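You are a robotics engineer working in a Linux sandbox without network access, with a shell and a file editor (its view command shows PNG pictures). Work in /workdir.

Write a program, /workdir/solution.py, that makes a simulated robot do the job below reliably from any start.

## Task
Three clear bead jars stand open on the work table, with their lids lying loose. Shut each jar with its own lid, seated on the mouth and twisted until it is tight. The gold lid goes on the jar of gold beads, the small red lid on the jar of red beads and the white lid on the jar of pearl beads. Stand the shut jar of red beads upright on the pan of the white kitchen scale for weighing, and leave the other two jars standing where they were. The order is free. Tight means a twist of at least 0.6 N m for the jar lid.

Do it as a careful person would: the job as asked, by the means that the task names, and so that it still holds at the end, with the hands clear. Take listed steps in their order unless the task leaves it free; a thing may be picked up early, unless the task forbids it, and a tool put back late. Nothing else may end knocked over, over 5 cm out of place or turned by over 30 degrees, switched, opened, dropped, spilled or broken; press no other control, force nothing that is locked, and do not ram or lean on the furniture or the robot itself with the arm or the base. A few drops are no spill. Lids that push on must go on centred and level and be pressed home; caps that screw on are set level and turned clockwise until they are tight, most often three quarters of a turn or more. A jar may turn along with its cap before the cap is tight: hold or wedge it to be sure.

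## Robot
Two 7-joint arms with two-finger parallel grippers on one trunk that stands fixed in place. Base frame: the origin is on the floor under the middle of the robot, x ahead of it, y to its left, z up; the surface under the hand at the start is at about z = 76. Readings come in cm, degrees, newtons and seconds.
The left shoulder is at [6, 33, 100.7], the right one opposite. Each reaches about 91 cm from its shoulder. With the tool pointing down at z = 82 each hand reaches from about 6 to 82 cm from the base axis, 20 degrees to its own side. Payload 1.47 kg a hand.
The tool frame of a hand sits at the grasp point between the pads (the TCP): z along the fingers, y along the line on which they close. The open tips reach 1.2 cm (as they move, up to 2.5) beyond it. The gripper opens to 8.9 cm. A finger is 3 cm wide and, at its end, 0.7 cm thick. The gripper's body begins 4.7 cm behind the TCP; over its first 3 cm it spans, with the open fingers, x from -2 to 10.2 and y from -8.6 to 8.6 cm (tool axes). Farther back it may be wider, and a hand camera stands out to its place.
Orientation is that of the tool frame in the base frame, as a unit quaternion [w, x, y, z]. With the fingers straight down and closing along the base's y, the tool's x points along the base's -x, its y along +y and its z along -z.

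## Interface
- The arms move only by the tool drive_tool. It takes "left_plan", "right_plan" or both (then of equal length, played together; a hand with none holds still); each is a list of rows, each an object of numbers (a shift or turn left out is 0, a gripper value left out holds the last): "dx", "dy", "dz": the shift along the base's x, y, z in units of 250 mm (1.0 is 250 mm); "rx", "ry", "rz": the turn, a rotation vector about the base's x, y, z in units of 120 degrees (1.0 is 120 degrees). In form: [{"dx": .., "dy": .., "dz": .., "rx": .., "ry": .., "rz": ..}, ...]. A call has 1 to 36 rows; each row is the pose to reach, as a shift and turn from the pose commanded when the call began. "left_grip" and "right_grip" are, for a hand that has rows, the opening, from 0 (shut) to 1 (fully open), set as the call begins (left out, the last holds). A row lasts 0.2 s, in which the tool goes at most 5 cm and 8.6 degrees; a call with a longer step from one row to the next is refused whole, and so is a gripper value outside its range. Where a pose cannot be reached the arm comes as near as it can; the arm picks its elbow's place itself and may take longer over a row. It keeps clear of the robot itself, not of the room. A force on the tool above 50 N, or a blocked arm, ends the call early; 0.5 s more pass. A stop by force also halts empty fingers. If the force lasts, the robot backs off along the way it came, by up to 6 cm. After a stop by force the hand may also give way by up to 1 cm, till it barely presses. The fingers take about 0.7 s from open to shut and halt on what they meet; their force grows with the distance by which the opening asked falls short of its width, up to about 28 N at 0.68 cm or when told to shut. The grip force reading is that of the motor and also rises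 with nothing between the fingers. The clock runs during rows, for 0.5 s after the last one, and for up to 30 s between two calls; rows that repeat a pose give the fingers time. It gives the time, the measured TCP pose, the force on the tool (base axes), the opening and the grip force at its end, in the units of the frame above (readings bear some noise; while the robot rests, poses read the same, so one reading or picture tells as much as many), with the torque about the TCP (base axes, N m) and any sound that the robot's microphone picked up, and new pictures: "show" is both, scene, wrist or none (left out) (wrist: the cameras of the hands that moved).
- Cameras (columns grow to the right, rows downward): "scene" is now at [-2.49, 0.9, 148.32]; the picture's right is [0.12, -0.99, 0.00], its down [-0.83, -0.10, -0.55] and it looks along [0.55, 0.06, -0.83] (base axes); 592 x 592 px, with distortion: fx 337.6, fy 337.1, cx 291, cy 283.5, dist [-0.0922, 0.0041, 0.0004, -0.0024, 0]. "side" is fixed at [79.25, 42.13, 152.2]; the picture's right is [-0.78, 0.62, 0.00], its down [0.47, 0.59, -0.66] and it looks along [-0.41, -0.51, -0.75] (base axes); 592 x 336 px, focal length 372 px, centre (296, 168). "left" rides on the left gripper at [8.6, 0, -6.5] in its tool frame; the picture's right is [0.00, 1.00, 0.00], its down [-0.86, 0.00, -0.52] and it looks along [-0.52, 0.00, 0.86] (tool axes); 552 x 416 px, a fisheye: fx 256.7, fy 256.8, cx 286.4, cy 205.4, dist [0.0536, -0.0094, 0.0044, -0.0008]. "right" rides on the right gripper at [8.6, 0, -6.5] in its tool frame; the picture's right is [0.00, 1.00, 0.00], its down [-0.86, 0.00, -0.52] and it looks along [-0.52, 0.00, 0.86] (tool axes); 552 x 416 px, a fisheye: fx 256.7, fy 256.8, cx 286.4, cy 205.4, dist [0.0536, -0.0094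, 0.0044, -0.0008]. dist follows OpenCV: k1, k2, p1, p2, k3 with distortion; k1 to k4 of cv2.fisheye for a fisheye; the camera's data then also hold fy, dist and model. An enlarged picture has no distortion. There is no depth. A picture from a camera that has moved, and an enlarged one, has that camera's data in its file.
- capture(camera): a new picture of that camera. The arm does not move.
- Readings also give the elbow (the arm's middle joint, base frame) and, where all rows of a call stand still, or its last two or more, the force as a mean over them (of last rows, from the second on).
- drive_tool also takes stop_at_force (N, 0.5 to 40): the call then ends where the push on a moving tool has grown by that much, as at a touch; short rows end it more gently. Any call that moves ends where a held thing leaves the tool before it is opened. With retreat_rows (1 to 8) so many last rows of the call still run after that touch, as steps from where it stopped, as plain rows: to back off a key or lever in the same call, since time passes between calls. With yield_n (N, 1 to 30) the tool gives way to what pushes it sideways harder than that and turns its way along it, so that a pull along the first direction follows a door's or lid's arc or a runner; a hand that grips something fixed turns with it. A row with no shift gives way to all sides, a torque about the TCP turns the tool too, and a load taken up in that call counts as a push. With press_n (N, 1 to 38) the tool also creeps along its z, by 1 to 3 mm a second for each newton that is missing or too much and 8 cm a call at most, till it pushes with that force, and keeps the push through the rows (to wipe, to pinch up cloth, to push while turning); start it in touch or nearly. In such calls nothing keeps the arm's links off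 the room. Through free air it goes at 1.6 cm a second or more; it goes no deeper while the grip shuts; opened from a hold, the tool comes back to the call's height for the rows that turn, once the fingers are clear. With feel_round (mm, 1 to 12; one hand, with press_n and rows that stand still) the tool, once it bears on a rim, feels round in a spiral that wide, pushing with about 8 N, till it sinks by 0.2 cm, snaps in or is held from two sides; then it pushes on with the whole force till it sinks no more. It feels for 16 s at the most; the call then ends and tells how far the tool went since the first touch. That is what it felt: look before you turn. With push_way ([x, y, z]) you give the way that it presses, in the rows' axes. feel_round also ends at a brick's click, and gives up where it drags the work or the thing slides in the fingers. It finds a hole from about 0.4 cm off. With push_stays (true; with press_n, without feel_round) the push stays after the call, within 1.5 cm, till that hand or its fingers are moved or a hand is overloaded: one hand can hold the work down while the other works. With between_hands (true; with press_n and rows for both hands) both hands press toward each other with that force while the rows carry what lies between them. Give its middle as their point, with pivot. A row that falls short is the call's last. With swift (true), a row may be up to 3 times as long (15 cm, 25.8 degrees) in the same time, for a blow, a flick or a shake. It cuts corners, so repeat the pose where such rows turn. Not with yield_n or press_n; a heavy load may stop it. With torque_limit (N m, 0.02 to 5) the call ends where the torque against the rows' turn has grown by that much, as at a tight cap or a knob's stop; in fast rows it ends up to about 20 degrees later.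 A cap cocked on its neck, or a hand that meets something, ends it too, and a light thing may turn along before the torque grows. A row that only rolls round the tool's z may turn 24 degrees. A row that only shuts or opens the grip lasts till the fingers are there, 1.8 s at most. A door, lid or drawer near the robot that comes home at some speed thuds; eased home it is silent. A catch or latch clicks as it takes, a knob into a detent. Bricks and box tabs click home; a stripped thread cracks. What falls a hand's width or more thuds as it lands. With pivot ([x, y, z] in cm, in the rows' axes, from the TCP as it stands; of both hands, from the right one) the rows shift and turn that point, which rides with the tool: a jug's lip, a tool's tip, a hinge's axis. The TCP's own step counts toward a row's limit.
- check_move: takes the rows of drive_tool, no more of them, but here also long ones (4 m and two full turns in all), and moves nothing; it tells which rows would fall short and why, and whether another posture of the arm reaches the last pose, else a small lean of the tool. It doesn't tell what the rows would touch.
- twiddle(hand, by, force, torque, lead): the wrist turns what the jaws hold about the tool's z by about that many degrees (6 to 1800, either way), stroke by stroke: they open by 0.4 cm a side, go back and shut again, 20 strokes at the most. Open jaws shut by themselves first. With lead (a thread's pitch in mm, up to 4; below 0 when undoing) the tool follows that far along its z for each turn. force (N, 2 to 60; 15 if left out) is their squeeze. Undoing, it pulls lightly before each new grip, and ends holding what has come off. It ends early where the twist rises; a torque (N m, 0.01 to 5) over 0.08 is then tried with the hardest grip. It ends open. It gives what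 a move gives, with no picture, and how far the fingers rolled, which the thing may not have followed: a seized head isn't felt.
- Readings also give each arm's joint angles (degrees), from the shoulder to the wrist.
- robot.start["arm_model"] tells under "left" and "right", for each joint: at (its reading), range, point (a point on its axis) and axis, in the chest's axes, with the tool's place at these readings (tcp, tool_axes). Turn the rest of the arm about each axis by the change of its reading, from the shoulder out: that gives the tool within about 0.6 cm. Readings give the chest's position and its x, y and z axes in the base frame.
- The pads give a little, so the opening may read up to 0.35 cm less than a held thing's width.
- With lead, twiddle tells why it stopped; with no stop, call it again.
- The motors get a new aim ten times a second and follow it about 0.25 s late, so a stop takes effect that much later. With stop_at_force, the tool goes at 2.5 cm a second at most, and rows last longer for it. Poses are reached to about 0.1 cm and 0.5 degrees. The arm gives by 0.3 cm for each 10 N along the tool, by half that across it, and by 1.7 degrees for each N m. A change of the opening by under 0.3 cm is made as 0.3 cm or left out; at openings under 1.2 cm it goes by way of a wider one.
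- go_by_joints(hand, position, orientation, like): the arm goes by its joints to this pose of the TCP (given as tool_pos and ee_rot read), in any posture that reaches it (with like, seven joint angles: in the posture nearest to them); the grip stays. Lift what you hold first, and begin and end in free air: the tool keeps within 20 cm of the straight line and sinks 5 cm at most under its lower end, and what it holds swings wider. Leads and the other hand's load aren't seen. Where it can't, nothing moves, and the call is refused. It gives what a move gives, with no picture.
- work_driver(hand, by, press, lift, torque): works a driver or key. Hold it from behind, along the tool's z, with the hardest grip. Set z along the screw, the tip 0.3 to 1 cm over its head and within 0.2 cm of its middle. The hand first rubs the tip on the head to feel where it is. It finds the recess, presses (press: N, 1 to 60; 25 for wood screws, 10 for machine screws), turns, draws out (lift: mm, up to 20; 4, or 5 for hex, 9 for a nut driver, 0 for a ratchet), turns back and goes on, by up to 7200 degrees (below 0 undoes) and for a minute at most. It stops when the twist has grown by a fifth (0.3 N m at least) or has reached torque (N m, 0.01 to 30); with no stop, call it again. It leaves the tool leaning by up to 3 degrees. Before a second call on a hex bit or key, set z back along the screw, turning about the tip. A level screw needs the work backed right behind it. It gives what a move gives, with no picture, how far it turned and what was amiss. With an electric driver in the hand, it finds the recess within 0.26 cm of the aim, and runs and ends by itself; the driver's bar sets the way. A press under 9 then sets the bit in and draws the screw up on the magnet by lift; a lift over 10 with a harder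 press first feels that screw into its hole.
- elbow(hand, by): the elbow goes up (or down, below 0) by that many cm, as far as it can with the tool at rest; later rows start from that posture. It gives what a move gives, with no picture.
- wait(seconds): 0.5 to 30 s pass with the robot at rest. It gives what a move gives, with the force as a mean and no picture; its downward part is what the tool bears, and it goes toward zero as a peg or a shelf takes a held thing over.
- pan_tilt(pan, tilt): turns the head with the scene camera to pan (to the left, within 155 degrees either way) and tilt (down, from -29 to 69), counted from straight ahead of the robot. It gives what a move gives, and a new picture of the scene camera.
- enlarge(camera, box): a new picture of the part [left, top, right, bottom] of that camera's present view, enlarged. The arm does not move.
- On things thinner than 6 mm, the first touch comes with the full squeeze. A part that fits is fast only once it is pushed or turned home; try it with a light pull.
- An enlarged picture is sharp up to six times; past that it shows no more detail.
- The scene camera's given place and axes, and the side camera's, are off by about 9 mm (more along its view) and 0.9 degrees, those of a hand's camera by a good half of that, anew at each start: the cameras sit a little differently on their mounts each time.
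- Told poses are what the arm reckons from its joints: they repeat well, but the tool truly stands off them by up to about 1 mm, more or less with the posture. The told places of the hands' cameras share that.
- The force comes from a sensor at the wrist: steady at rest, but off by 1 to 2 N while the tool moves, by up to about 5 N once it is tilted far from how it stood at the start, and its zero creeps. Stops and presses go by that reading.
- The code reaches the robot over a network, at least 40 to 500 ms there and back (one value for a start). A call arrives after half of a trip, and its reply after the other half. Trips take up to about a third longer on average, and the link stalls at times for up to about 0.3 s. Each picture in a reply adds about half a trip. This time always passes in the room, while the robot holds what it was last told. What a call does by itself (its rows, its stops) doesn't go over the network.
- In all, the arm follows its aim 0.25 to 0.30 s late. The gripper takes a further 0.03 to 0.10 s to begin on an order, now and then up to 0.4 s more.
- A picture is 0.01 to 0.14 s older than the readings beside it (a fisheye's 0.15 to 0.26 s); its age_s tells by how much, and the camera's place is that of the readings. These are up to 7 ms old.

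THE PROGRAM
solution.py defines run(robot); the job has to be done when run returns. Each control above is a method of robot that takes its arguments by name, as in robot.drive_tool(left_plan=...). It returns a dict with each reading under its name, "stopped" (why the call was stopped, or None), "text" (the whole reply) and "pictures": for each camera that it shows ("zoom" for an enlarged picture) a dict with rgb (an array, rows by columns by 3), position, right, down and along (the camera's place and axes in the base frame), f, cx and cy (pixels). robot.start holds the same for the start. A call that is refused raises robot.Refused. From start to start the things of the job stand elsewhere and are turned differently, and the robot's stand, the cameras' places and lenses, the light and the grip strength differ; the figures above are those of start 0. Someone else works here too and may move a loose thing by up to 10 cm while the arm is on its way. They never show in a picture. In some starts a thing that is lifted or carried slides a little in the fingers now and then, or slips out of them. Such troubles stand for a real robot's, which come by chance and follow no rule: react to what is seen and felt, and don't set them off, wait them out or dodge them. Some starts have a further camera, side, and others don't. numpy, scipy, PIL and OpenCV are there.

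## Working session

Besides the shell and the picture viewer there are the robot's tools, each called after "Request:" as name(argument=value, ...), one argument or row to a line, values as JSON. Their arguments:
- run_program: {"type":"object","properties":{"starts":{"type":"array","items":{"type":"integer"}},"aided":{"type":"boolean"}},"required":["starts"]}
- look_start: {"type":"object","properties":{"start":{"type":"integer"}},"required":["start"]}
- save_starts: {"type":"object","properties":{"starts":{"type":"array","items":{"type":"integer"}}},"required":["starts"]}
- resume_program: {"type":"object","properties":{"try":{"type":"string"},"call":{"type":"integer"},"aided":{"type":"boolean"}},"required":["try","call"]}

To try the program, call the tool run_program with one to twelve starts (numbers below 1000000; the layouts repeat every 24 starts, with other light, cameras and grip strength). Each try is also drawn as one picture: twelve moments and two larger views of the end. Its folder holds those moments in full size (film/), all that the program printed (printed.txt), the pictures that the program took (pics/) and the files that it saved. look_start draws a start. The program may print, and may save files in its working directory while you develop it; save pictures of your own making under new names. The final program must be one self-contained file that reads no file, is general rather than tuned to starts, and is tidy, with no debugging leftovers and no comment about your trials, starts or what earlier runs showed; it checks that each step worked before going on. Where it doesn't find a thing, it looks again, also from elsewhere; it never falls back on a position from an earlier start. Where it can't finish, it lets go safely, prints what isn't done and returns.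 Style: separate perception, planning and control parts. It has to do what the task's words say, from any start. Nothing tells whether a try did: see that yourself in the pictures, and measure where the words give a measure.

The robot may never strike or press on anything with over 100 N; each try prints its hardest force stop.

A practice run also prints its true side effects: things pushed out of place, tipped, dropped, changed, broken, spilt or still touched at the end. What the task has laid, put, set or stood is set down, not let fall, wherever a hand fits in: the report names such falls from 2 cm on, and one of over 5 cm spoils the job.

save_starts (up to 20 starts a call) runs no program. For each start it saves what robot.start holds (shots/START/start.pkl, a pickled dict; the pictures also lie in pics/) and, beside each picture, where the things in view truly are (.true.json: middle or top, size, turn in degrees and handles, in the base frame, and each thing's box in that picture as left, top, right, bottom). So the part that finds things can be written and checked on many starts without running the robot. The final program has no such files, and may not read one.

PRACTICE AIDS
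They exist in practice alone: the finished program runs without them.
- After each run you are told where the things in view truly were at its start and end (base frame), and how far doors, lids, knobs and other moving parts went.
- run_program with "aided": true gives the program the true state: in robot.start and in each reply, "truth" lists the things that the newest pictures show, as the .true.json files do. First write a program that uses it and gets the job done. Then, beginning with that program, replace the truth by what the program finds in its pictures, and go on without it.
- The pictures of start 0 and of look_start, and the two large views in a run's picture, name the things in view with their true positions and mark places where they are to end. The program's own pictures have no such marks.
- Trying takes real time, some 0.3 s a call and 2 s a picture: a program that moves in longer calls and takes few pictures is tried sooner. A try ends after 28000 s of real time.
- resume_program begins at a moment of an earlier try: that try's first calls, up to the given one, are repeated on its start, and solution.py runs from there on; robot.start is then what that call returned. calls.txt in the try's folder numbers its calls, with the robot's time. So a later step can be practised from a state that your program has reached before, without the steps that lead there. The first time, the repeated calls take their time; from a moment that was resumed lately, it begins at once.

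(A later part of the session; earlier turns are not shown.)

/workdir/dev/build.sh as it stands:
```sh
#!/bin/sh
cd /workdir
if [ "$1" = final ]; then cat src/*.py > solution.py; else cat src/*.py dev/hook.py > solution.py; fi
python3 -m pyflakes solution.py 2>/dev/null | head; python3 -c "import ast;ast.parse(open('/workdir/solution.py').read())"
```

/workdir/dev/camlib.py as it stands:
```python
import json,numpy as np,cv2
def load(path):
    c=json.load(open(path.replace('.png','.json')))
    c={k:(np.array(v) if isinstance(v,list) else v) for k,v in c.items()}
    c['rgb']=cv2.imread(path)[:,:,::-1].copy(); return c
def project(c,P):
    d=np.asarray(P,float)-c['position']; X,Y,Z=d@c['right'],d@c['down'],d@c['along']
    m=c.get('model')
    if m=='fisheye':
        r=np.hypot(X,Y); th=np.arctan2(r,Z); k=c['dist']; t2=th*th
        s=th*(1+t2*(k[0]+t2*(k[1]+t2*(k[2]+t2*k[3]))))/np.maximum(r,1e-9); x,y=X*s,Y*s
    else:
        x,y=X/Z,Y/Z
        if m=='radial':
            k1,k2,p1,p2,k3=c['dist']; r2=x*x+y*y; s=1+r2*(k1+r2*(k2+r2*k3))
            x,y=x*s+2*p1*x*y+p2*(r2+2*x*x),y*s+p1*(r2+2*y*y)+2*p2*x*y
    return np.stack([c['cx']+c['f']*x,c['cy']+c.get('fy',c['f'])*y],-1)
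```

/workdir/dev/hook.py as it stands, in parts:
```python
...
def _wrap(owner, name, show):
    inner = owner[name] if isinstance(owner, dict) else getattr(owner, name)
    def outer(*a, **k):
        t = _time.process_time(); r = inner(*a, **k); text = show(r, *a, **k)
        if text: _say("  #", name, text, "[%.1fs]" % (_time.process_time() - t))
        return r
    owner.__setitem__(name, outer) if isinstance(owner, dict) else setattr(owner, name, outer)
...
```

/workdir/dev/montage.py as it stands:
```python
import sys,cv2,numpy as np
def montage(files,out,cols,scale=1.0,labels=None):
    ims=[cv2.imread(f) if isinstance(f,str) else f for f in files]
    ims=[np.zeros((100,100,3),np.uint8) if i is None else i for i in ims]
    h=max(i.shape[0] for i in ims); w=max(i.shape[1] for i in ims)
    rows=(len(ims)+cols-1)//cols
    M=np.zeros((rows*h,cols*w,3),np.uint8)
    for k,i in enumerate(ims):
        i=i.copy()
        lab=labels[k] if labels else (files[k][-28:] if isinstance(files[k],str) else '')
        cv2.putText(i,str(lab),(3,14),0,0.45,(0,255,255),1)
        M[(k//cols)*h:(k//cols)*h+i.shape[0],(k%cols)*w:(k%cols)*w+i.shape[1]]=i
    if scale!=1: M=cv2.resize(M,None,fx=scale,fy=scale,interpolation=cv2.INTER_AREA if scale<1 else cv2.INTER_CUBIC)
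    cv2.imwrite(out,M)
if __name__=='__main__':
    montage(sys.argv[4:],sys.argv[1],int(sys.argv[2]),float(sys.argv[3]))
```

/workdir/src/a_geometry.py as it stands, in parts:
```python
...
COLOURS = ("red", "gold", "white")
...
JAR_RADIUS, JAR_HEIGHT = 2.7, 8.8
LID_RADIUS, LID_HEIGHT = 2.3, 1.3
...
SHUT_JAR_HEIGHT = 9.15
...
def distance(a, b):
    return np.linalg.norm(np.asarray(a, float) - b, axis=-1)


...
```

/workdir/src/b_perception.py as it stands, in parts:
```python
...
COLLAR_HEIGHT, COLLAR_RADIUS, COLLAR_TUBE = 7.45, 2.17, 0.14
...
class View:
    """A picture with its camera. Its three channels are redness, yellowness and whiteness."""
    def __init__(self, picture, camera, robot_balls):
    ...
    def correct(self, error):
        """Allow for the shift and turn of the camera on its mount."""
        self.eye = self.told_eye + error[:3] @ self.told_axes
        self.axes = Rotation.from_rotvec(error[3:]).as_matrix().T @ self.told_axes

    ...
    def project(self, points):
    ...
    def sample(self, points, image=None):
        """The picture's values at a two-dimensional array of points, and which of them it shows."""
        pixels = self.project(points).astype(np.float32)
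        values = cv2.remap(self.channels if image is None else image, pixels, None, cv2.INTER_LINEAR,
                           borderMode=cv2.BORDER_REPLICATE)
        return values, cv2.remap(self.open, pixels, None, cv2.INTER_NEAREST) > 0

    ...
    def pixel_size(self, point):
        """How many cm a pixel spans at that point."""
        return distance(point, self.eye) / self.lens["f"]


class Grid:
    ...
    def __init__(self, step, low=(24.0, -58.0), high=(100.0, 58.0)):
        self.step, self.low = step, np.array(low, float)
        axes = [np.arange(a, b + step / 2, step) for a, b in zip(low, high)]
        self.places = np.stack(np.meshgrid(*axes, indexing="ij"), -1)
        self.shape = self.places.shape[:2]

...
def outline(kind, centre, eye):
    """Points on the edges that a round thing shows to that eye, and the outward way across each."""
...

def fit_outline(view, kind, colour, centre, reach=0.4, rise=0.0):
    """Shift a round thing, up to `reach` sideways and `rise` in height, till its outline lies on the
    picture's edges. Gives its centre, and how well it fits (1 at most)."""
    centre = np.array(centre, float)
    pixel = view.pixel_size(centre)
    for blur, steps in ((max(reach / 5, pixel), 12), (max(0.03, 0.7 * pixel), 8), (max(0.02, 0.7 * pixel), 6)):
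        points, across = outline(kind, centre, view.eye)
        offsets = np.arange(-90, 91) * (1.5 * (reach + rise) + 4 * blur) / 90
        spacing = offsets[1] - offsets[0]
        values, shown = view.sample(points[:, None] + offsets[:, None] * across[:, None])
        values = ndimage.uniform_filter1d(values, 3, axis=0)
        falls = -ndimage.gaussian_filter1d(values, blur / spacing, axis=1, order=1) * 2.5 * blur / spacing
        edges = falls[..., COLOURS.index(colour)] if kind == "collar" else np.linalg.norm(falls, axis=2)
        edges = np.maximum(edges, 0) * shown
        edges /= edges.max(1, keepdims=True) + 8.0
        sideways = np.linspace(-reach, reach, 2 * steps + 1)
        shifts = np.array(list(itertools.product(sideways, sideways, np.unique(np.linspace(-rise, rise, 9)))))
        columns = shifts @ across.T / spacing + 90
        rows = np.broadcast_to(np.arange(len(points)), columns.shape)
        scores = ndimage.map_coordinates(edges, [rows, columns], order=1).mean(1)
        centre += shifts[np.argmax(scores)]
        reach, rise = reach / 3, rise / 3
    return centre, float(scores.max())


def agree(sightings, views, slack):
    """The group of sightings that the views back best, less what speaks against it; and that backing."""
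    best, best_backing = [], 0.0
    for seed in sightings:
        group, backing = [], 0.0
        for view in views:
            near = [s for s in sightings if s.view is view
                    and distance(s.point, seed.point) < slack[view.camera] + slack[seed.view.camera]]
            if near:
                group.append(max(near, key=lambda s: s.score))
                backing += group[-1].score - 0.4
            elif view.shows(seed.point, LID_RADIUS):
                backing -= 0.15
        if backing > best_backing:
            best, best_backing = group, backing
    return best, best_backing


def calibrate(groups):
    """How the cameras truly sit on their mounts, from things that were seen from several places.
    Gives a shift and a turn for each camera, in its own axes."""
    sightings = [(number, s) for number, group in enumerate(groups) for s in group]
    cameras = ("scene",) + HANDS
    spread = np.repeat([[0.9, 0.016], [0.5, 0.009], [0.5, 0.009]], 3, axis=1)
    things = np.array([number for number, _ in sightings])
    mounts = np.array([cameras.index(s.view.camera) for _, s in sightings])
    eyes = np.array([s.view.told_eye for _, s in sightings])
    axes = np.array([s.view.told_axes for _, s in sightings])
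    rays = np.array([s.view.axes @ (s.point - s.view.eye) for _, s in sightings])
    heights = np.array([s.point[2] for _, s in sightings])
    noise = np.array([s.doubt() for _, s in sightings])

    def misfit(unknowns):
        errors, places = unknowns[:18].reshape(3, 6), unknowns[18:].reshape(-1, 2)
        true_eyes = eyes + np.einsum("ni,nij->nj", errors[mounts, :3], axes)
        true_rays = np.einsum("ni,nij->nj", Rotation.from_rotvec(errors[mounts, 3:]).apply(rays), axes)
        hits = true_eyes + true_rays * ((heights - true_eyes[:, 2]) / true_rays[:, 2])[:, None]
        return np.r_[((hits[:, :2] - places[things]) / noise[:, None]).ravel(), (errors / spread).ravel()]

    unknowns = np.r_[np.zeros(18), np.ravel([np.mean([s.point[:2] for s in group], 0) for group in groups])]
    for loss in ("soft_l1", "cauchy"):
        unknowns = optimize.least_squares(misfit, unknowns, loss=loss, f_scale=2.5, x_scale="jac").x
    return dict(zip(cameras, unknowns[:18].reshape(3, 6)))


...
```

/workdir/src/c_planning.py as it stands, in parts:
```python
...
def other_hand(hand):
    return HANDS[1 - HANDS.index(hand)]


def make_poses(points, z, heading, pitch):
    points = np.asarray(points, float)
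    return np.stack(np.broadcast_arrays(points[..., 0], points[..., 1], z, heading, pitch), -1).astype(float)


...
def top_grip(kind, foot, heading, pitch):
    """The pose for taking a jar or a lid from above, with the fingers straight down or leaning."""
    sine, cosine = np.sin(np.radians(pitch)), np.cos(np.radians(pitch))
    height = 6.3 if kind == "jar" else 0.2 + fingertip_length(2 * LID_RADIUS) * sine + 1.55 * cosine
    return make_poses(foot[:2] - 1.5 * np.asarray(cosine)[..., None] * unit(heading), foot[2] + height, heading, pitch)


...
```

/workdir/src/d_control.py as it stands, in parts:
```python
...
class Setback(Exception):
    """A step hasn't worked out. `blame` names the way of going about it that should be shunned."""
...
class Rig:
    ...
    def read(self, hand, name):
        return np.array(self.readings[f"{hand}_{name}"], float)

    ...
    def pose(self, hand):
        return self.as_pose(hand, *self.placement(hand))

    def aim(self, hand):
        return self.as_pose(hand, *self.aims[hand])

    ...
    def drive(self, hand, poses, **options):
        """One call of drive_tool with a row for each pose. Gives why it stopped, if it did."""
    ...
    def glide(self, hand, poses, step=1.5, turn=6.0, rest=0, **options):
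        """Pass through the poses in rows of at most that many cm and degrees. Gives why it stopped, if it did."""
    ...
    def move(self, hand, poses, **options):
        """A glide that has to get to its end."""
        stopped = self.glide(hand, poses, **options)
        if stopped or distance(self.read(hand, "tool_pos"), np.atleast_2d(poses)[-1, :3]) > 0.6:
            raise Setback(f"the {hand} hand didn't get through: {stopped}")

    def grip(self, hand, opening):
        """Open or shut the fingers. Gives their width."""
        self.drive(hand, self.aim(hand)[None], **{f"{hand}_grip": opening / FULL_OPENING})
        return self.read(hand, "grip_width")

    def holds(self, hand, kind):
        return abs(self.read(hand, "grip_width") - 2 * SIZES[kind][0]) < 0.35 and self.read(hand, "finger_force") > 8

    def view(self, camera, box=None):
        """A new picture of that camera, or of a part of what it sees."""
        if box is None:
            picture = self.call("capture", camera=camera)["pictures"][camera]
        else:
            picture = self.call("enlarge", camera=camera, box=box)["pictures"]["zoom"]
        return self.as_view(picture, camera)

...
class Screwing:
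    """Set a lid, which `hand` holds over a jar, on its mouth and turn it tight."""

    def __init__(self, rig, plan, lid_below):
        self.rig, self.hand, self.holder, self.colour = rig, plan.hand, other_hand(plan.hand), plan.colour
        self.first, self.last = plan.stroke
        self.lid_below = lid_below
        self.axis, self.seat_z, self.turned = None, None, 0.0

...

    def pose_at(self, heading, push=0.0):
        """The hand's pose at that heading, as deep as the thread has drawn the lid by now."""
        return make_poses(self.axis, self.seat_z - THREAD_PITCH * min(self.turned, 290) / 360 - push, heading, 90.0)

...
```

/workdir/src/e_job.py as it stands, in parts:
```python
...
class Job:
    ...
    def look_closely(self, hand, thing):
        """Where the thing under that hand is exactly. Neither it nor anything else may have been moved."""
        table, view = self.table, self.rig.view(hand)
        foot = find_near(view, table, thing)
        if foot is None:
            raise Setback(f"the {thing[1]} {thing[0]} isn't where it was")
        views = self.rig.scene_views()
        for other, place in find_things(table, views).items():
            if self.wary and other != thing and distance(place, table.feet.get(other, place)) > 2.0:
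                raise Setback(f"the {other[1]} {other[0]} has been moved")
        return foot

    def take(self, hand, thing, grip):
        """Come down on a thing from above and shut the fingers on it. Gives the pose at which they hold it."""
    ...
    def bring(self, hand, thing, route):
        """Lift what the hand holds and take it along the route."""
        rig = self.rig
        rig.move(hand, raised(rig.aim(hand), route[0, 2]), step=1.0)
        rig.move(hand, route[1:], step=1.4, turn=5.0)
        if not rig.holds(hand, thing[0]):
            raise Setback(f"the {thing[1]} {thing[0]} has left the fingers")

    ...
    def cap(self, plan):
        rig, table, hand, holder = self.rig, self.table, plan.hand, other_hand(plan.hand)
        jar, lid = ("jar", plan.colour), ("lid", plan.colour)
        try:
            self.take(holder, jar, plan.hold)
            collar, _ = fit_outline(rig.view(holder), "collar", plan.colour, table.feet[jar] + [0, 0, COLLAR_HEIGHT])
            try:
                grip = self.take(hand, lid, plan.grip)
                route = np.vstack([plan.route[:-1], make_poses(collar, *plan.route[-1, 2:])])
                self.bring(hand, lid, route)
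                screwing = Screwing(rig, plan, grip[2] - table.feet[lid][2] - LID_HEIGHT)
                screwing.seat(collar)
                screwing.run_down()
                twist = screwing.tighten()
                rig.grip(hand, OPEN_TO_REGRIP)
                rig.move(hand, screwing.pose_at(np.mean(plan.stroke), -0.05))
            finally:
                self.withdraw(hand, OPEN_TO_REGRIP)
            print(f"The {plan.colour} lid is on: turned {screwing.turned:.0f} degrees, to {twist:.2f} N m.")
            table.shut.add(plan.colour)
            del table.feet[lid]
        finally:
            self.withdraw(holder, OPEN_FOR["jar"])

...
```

```bash
cd /workdir && grep "^135 \|^134 " runs/014_start1/trace.txt | cut -c1-420; cat runs/014_start1/pics/058_right.json | tr -d ' \n' | cut -c1-420; echo
cat >> dev/data.py <<'EOF'
def trace_mounts(run):
    for l in open(run+'/trace.txt'):
        if 'find_mounts' in l: return {k:np.array(v) for k,v in json.loads(l[l.index('{'):l.rindex('}')+1]).items()}
def pic_view(run,name,cam=None):
    p=load(run+'/pics/'+name); cam=cam or name.split('_')[1][:-4]
    v=View(p,cam,np.zeros((0,4))); v.correct(trace_mounts(run)[cam]); v.rgb=p['rgb']; return v
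def overlay(v,pts_list,centre,half=110,zoom=3):
    c=v.project(np.array(centre,float)); x0,y0=int(c[0]-half),int(c[1]-half)
    M=np.float32([[zoom,0,-x0*zoom+(zoom-1)/2],[0,zoom,-y0*zoom+(zoom-1)/2]])
    im=cv2.warpAffine(np.ascontiguousarray(v.rgb[...,::-1]),M,(2*half*zoom,2*half*zoom),flags=cv2.INTER_CUBIC)
    for pts,col in zip(pts_list,[(0,255,0),(255,0,255),(255,128,0),(0,0,255)]):
        for q in v.project(pts): cv2.circle(im,tuple(np.int32((q@M[:,:2].T+M[:,2])*16)),20,col,-1,cv2.LINE_AA,4)
    return im
EOF
cat > /tmp/o.py <<'EOF'
exec(open('/workdir/dev/data.py').read())
R='/workdir/runs/014_start1'; ims=[]
for a,b,col,lid in (('044_right.png','058_right.png',[52.37,-6.41,83.45],[52.24,-6.49,86.53]),('148_right.png','161_right.png',[55.45,2.18,83.45],[55.17,2.1,86.49]),('241_left.png','253_left.png',[67.6,-16.94,83.45],[67.62,-17.12,86.53])):
    v=pic_view(R,a); ims.append(overlay(v,[outline('collar',np.array(col),v.eye)[0][::2]],np.array(col)+[0,0,1],zoom=2))
    v=pic_view(R,b); ims.append(overlay(v,[outline('lid in the air',np.array(lid),v.eye)[0]],np.array(col)+[0,0,1.5],zoom=2))
montage(ims[0::2]+ims[1::2],'/tmp/m.png',3,1.0,labels=['']*6)
EOF
python3 /tmp/o.py
```

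```text
134 t270.2 drive l 7 {'stop_at_force': 3} [ 55.73   2.3   87.32 -20.04  90.13] F [0.1, 0.2, 0.3] T [-0.01, 0.02, 0.01] w 4.52 26.9 q [26 27  6 96 -4 57 14] | o [54.47, 2.63, 80.81] [0.0, -2.0, -0.1] stopped in row 4 (left hand): the force on the tool changed by as much as was asked; the commanded pose now li 
135 t273.2 drive l 2 {'press_n': 6, 'feel_round': 3} [ 55.54   2.37  86.74 -20.04  89.89] F [1.9, -0.6, -2.3] T [-0.05, 0.04, -0.02] w 4.52 27.1 q [26 27  6 97 -4 56 14] | o [54.35, 2.75, 80.86] [-1.7, -1.4, 1.3] stopped in row 2 (right hand): the force on the tool passed its limit at 50 N (the readings are from after the 
{"position":[52.39,-11.58,90.39],"right":[1.0,0.0047,0.0],"down":[0.0033,-0.6972,-0.7168],"along":[-0.0033,0.7168,-0.6972],"f":256.7,"cx":286.4,"cy":205.4,"fy":256.8,"dist":[0.0536,-0.0094,0.0044,-0.0008],"model":"fisheye","age_s":0.243}
```

View /tmp/m.png

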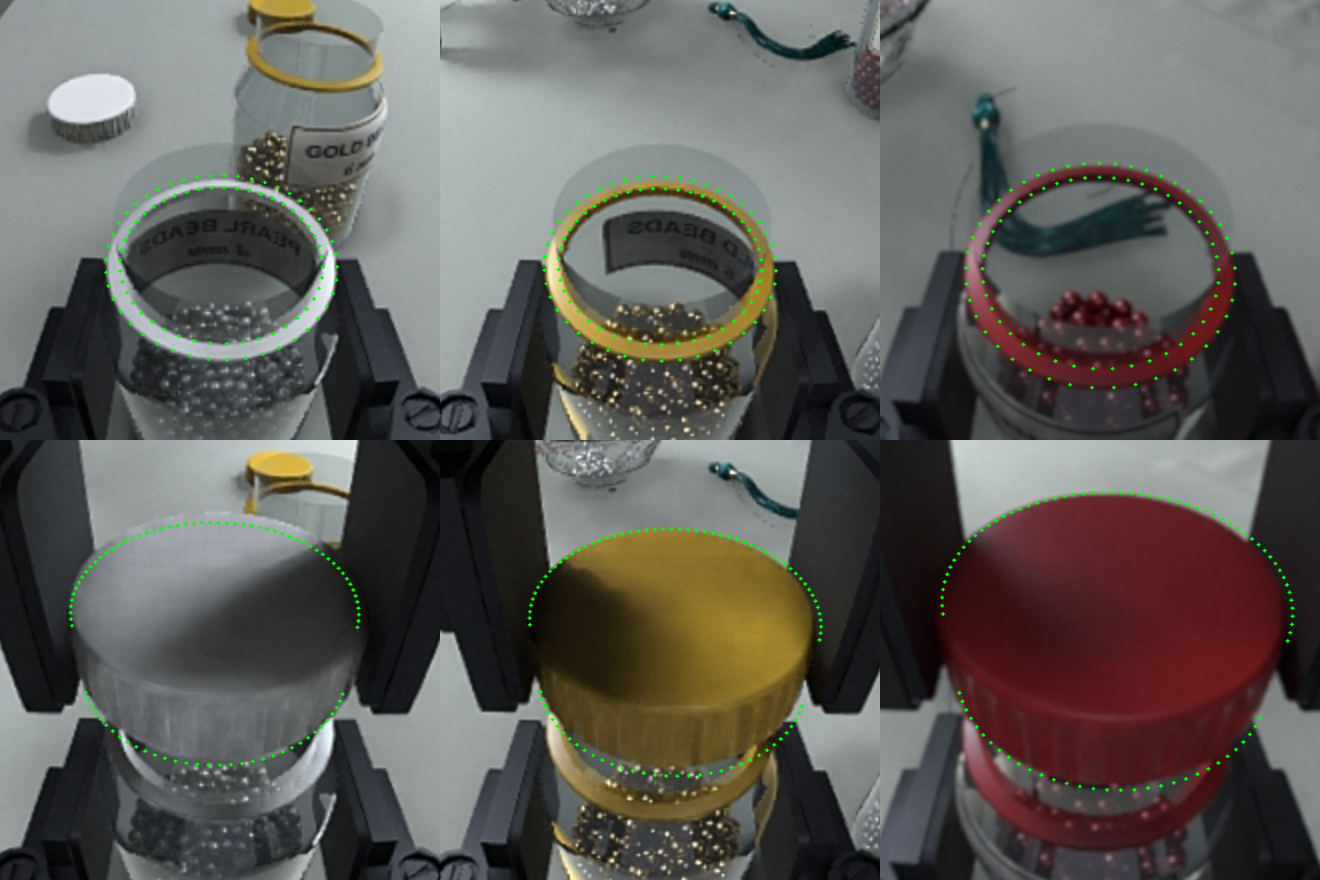

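```bash
cd /workdir && python3 - <<'EOF'
p='/workdir/src/b_perception.py'; s=open(p).read()
a=s.index('def fit_outline'); b=s.index('def agree')
s=s[:a]+'''def fit_outline(view, kind, colour, centre, reach=0.4, depth=0.0):
    """Shift a round thing, up to `reach` sideways and `depth` along the line of sight, till its outline
    lies on the picture's edges. Gives its centre, and how well it fits (1 at most)."""
    centre = np.array(centre, float)
    pixel = view.pixel_size(centre)
    for blur, steps in ((max(reach / 8, pixel), 12), (max(0.03, 0.7 * pixel), 8), (max(0.015, 0.7 * pixel), 6)):
        points, across = outline(kind, centre, view.eye)
        offsets = np.arange(-90, 91) * (1.5 * reach + 0.5 * depth + 4 * blur) / 90
        spacing = offsets[1] - offsets[0]
        values, shown = view.sample(points[:, None] + offsets[:, None] * across[:, None])
        values = ndimage.uniform_filter1d(values, 3, axis=0)
        falls = -ndimage.gaussian_filter1d(values, blur / spacing, axis=1, order=1) * 2.5 * blur / spacing
        edges = falls[..., COLOURS.index(colour)] if kind == "collar" else np.linalg.norm(falls, axis=2)
        edges = np.maximum(edges, 0) * shown
        edges /= edges.max(1, keepdims=True) + 8.0
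        ways = np.array([[reach, 0, 0], [0, reach, 0], depth * (centre - view.eye) / distance(centre, view.eye)])
        shares = np.linspace(-1, 1, 2 * steps + 1)
        shifts = np.array(list(itertools.product(shares, shares, shares if depth else [0.0]))) @ ways
        columns = shifts @ across.T / spacing + 90
        rows = np.broadcast_to(np.arange(len(points)), columns.shape)
        scores = ndimage.map_coordinates(edges, [rows, columns], order=1).mean(1)
        centre += shifts[np.argmax(scores)]
        reach, depth = reach / 3, depth / 3
    return centre, float(scores.max())


'''+s[b:]
s=s.replace("spread = np.repeat([[0.9, 0.016], [0.5, 0.009], [0.5, 0.009]], 3, axis=1)","spread = np.outer([1.0, 0.55, 0.55], [0.7, 0.7, 1.7, 0.012, 0.012, 0.012])")
open(p,'w').write(s)
EOF
python3 dev/t_cal.py 16 | tail -16 | cut -c1-170
cat > /tmp/o.py <<'EOF'
exec(open('/workdir/dev/data.py').read())
R='/workdir/runs/014_start1'; ims=[]
for a,b,c,col,lid,seat in (('044_right.png','058_right.png','white',[52.37,-6.41,83.45],[52.37,-6.39,86.53],[52.47,-6.32]),('148_right.png','161_right.png','gold',[55.45,2.18,83.45],[55.48,2.18,86.49],[55.54,2.33]),('241_left.png','253_left.png','red',[67.6,-16.94,83.45],[67.59,-16.92,86.53],[67.39,-16.77])):
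    v=pic_view(R,a); C,f=fit_outline(v,'collar',c,col,0.5,0.8); ims.append(overlay(v,[outline('collar',C,v.eye)[0][::2]],np.array(col)+[0,0,1],zoom=2))
    v=pic_view(R,b); L,g=fit_outline(v,'lid in the air',c,lid+C-col,0.8,0.9); ims.append(overlay(v,[outline('lid in the air',L,v.eye)[0]],np.array(col)+[0,0,1.5],zoom=2))
    print(c,C,f,L,g,'lid-collar',L-C,'expected',np.array(lid)-np.r_[seat,83.45])
montage(ims[0::2]+ims[1::2],'/tmp/m.png',3,1.0,labels=['']*6)
EOF
python3 /tmp/o.py
```

```text
22 jr 2.9 [-0.12 -0.07] jg 1.8 [-0.05  0.07] jw 1.8 [-0.06 -0.01] lr 2.6 [-0.05  0.07] lg 1.2 [-0.11  0.07] lw 1.7 [-0.11  0.04] 9.6
(('jar', 'gold'), False) 50 median [ 0.   -0.    0.55  0.16] sd [0.08 0.08 0.07 0.05] max [0.23 0.31] minfit 0.35
(('jar', 'gold'), True) 18 median [ 0.01 -0.03  0.61  0.13] sd [0.1  0.07 0.06 0.03] max [0.24 0.15] minfit 0.46
(('jar', 'red'), False) 59 median [0.01 0.01 0.58 0.15] sd [0.1  0.09 0.06 0.06] max [0.29 0.33] minfit 0.41
(('jar', 'red'), True) 25 median [-0.01 -0.    0.7   0.12] sd [0.08 0.09 0.03 0.03] max [0.23 0.2 ] minfit 0.62
(('jar', 'white'), False) 56 median [ 0.05 -0.    0.58  0.14] sd [0.1  0.09 0.08 0.05] max [0.34 0.21] minfit 0.40
(('jar', 'white'), True) 22 median [ 0.06 -0.    0.75  0.13] sd [0.08 0.08 0.03 0.02] max [0.19 0.24] minfit 0.66
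(('lid', 'gold'), False) 41 median [-0.03  0.01  0.84  0.17] sd [0.08 0.09 0.07 0.04] max [0.25 0.21] minfit 0.58
(('lid', 'gold'), True) 15 median [-0.01  0.    0.8   0.14] sd [0.1  0.07 0.03 0.01] max [0.21 0.17] minfit 0.73
(('lid', 'red'), False) 45 median [-0.07  0.02  0.83  0.18] sd [0.12 0.11 0.06 0.04] max [0.36 0.36] minfit 0.52
(('lid', 'red'), True) 16 median [-0.09  0.02  0.85  0.15] sd [0.09 0.13 0.01 0.02] max [0.21 0.23] minfit 0.83
(('lid', 'white'), False) 74 median [-0.04  0.    0.83  0.17] sd [0.09 0.07 0.07 0.05] max [0.25 0.17] minfit 0.57
(('lid', 'white'), True) 17 median [-0.05  0.    0.91  0.12] sd [0.07 0.06 0.02 0.01] max [0.15 0.19] minfit 0.86
scene [0.29 0.39 0.98 0.4  0.48 0.45] [-0.15  0.12  0.02  0.2   0.01 -0.07]
left [0.28 0.27 0.57 0.26 0.23 0.26] [-0.07 -0.05 -0.12 -0.05  0.06  0.  ]
right [0.33 0.26 0.68 0.16 0.26 0.25] [ 0.14  0.12 -0.38 -0.11  0.01 -0.02]
white [52.37 -6.35 83.33] 0.6652174852762387 [52.31 -6.58 86.81] 0.5332264443730454 lid-collar [-0.07 -0.24  3.48] expected [-0.1  -0.07  3.08]
gold [55.59  2.13 83.2 ] 0.6545620047954869 [55.42  2.06 86.34] 0.7543665608409958 lid-collar [-0.18 -0.07  3.14] expected [-0.06 -0.15  3.04]
red [ 67.64 -16.91  83.38] 0.6220661010902859 [ 67.72 -17.04  86.45] 0.717264267626178 lid-collar [ 0.08 -0.13  3.07] expected [ 0.2  -0.15  3.08]
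```

View /tmp/m.png

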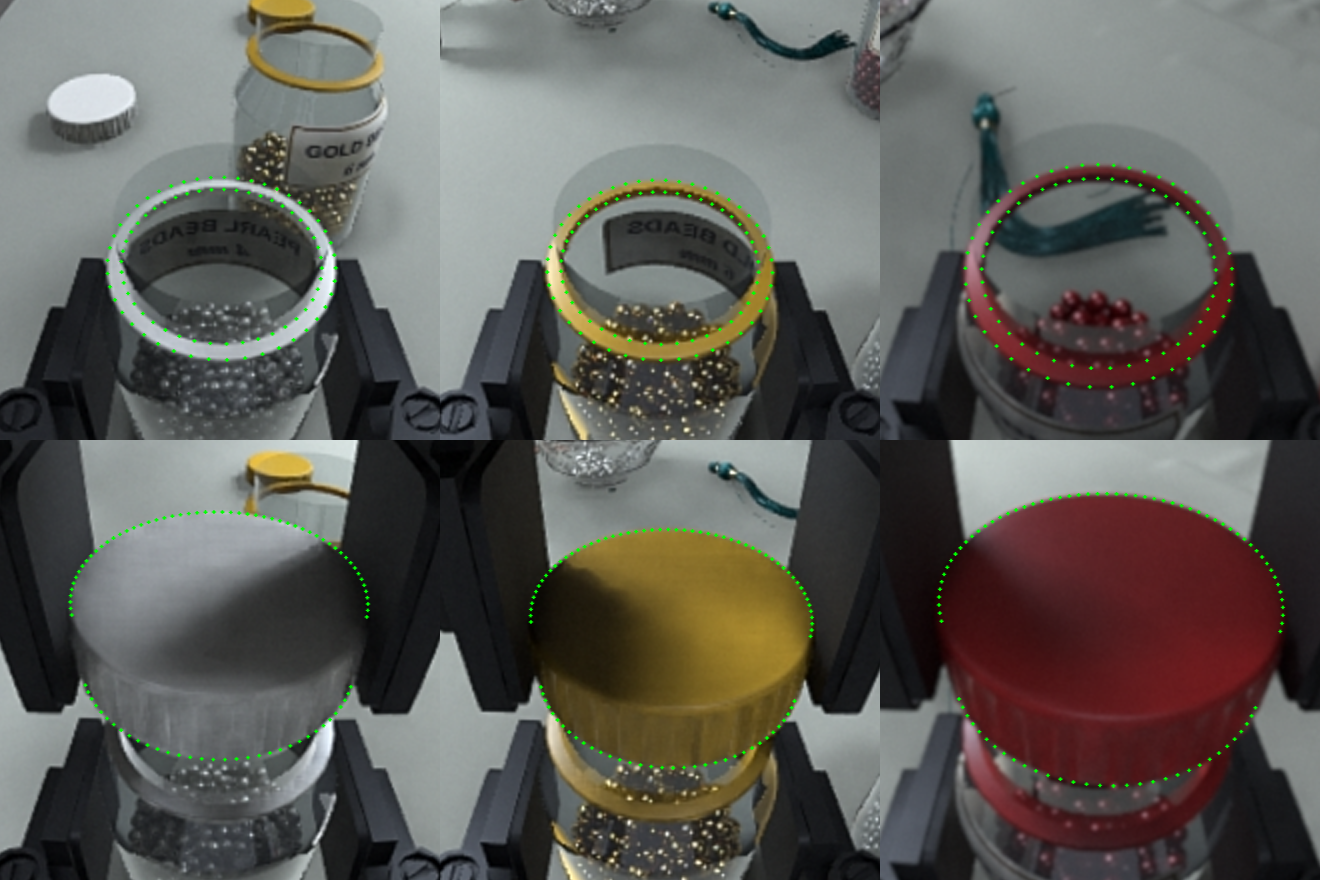

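```bash
cd /workdir && python3 - <<'EOF'
p='/workdir/src/d_control.py'; s=open(p).read()
a=s.index('    def __init__(self, rig, plan, lid_below)'); b=s.index('    def pose_at')
s=s[:a]+'''    def __init__(self, rig, plan, foot):
        self.rig, self.hand, self.holder, self.colour = rig, plan.hand, other_hand(plan.hand), plan.colour
        self.first, self.last = plan.stroke
        self.foot, self.held_at = foot, rig.read(self.holder, "tool_pos")
        self.collar, _ = fit_outline(rig.view(self.holder), "collar", self.colour,
                                     foot + [0, 0, COLLAR_HEIGHT], reach=0.6, depth=0.8)
        self.axis, self.seat_z, self.turned = None, None, 0.0

    def measure_lid(self, expected):
        """Where the holding hand's camera sees the lid's top, counted from the jar's foot."""
        origin = self.collar - [0, 0, COLLAR_HEIGHT] + self.rig.read(self.holder, "tool_pos") - self.held_at
        top, fit = fit_outline(self.rig.view(self.holder), "lid from the side", self.colour, origin + expected,
                               reach=0.9, depth=0.9)
        return top - origin, fit

    def seat(self):
        """Centre the lid over the mouth and lower it till it sinks over the neck."""
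        rig, hand = self.rig, self.hand
        on_rim = top_grip("lid", self.foot + [0, 0, JAR_HEIGHT], rig.aim(hand)[3], 90.0)
        for _ in range(5):
            rig.glide(hand, on_rim + [0, 0, 0.6, 0, 0], step=0.8, rest=1, stop_at_force=6)
            resting = np.array([0, 0, JAR_HEIGHT + LID_HEIGHT])
            top, fit = self.measure_lid(resting + rig.pose(hand)[:3] - on_rim[:3])
            on_rim[:3] = rig.pose(hand)[:3] + resting - top
            rig.move(hand, on_rim + [0, 0, 0.3, 0, 0])
            rig.glide(hand, on_rim - [0, 0, 1.2, 0, 0], step=0.25, stop_at_force=3)
            if rig.pose(hand)[2] > on_rim[2] - 0.35:
                rig.drive(hand, np.tile(rig.aim(hand), (2, 1)), press_n=6, feel_round=3)
            if not rig.holds(hand, "lid"):
                raise Setback("the lid has left the fingers")
            if rig.pose(hand)[2] < on_rim[2] - 0.35:
                self.axis, self.seat_z = rig.pose(hand)[:2], rig.pose(hand)[2]
                return
        raise Setback("the lid doesn't go over the jar's neck")

'''+s[b:]
open(p,'w').write(s)
p='/workdir/src/b_perception.py'; s=open(p).read()
s=s.replace("lid in the air","lid from the side")
open(p,'w').write(s)
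p='/workdir/src/e_job.py'; s=open(p).read()
s=s.replace('''            collar, _ = fit_outline(rig.view(holder), "collar", plan.colour, table.feet[jar] + [0, 0, COLLAR_HEIGHT])
''','''            screwing = Screwing(rig, plan, table.feet[jar])
''')
s=s.replace('''                grip = self.take(hand, lid, plan.grip)
                route = np.vstack([plan.route[:-1], make_poses(collar, *plan.route[-1, 2:])])
                self.bring(hand, lid, route)
                screwing = Screwing(rig, plan, grip[2] - table.feet[lid][2] - LID_HEIGHT)
                screwing.seat(collar)
''','''                self.take(hand, lid, plan.grip)
                self.bring(hand, lid, plan.route)
                screwing.seat()
''')
s=s.replace('''            print(f"The {plan.colour} lid is on''','''            top, fit = screwing.measure_lid(np.array([0, 0, SHUT_JAR_HEIGHT]))
            print(f"The {plan.colour} lid is on''')
s=s.replace("distance(place, table.feet.get(other, place)) > 2.0","2.0 < distance(place, table.feet.get(other, place)) < 13.0")
open(p,'w').write(s)
p='/workdir/dev/hook.py'; s=open(p).read()
s+='''_wrap(Screwing, "measure_lid", lambda r, *a: "%s %.2f" % r)
_wrap(Screwing, "seat", lambda r, self: "%s %s z %.2f heading %.0f" % (self.colour, self.axis, self.seat_z, self.rig.pose(self.holder)[3]))
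'''
open(p,'w').write(s)
EOF
dev/build.sh
```

```text
(no output)
```

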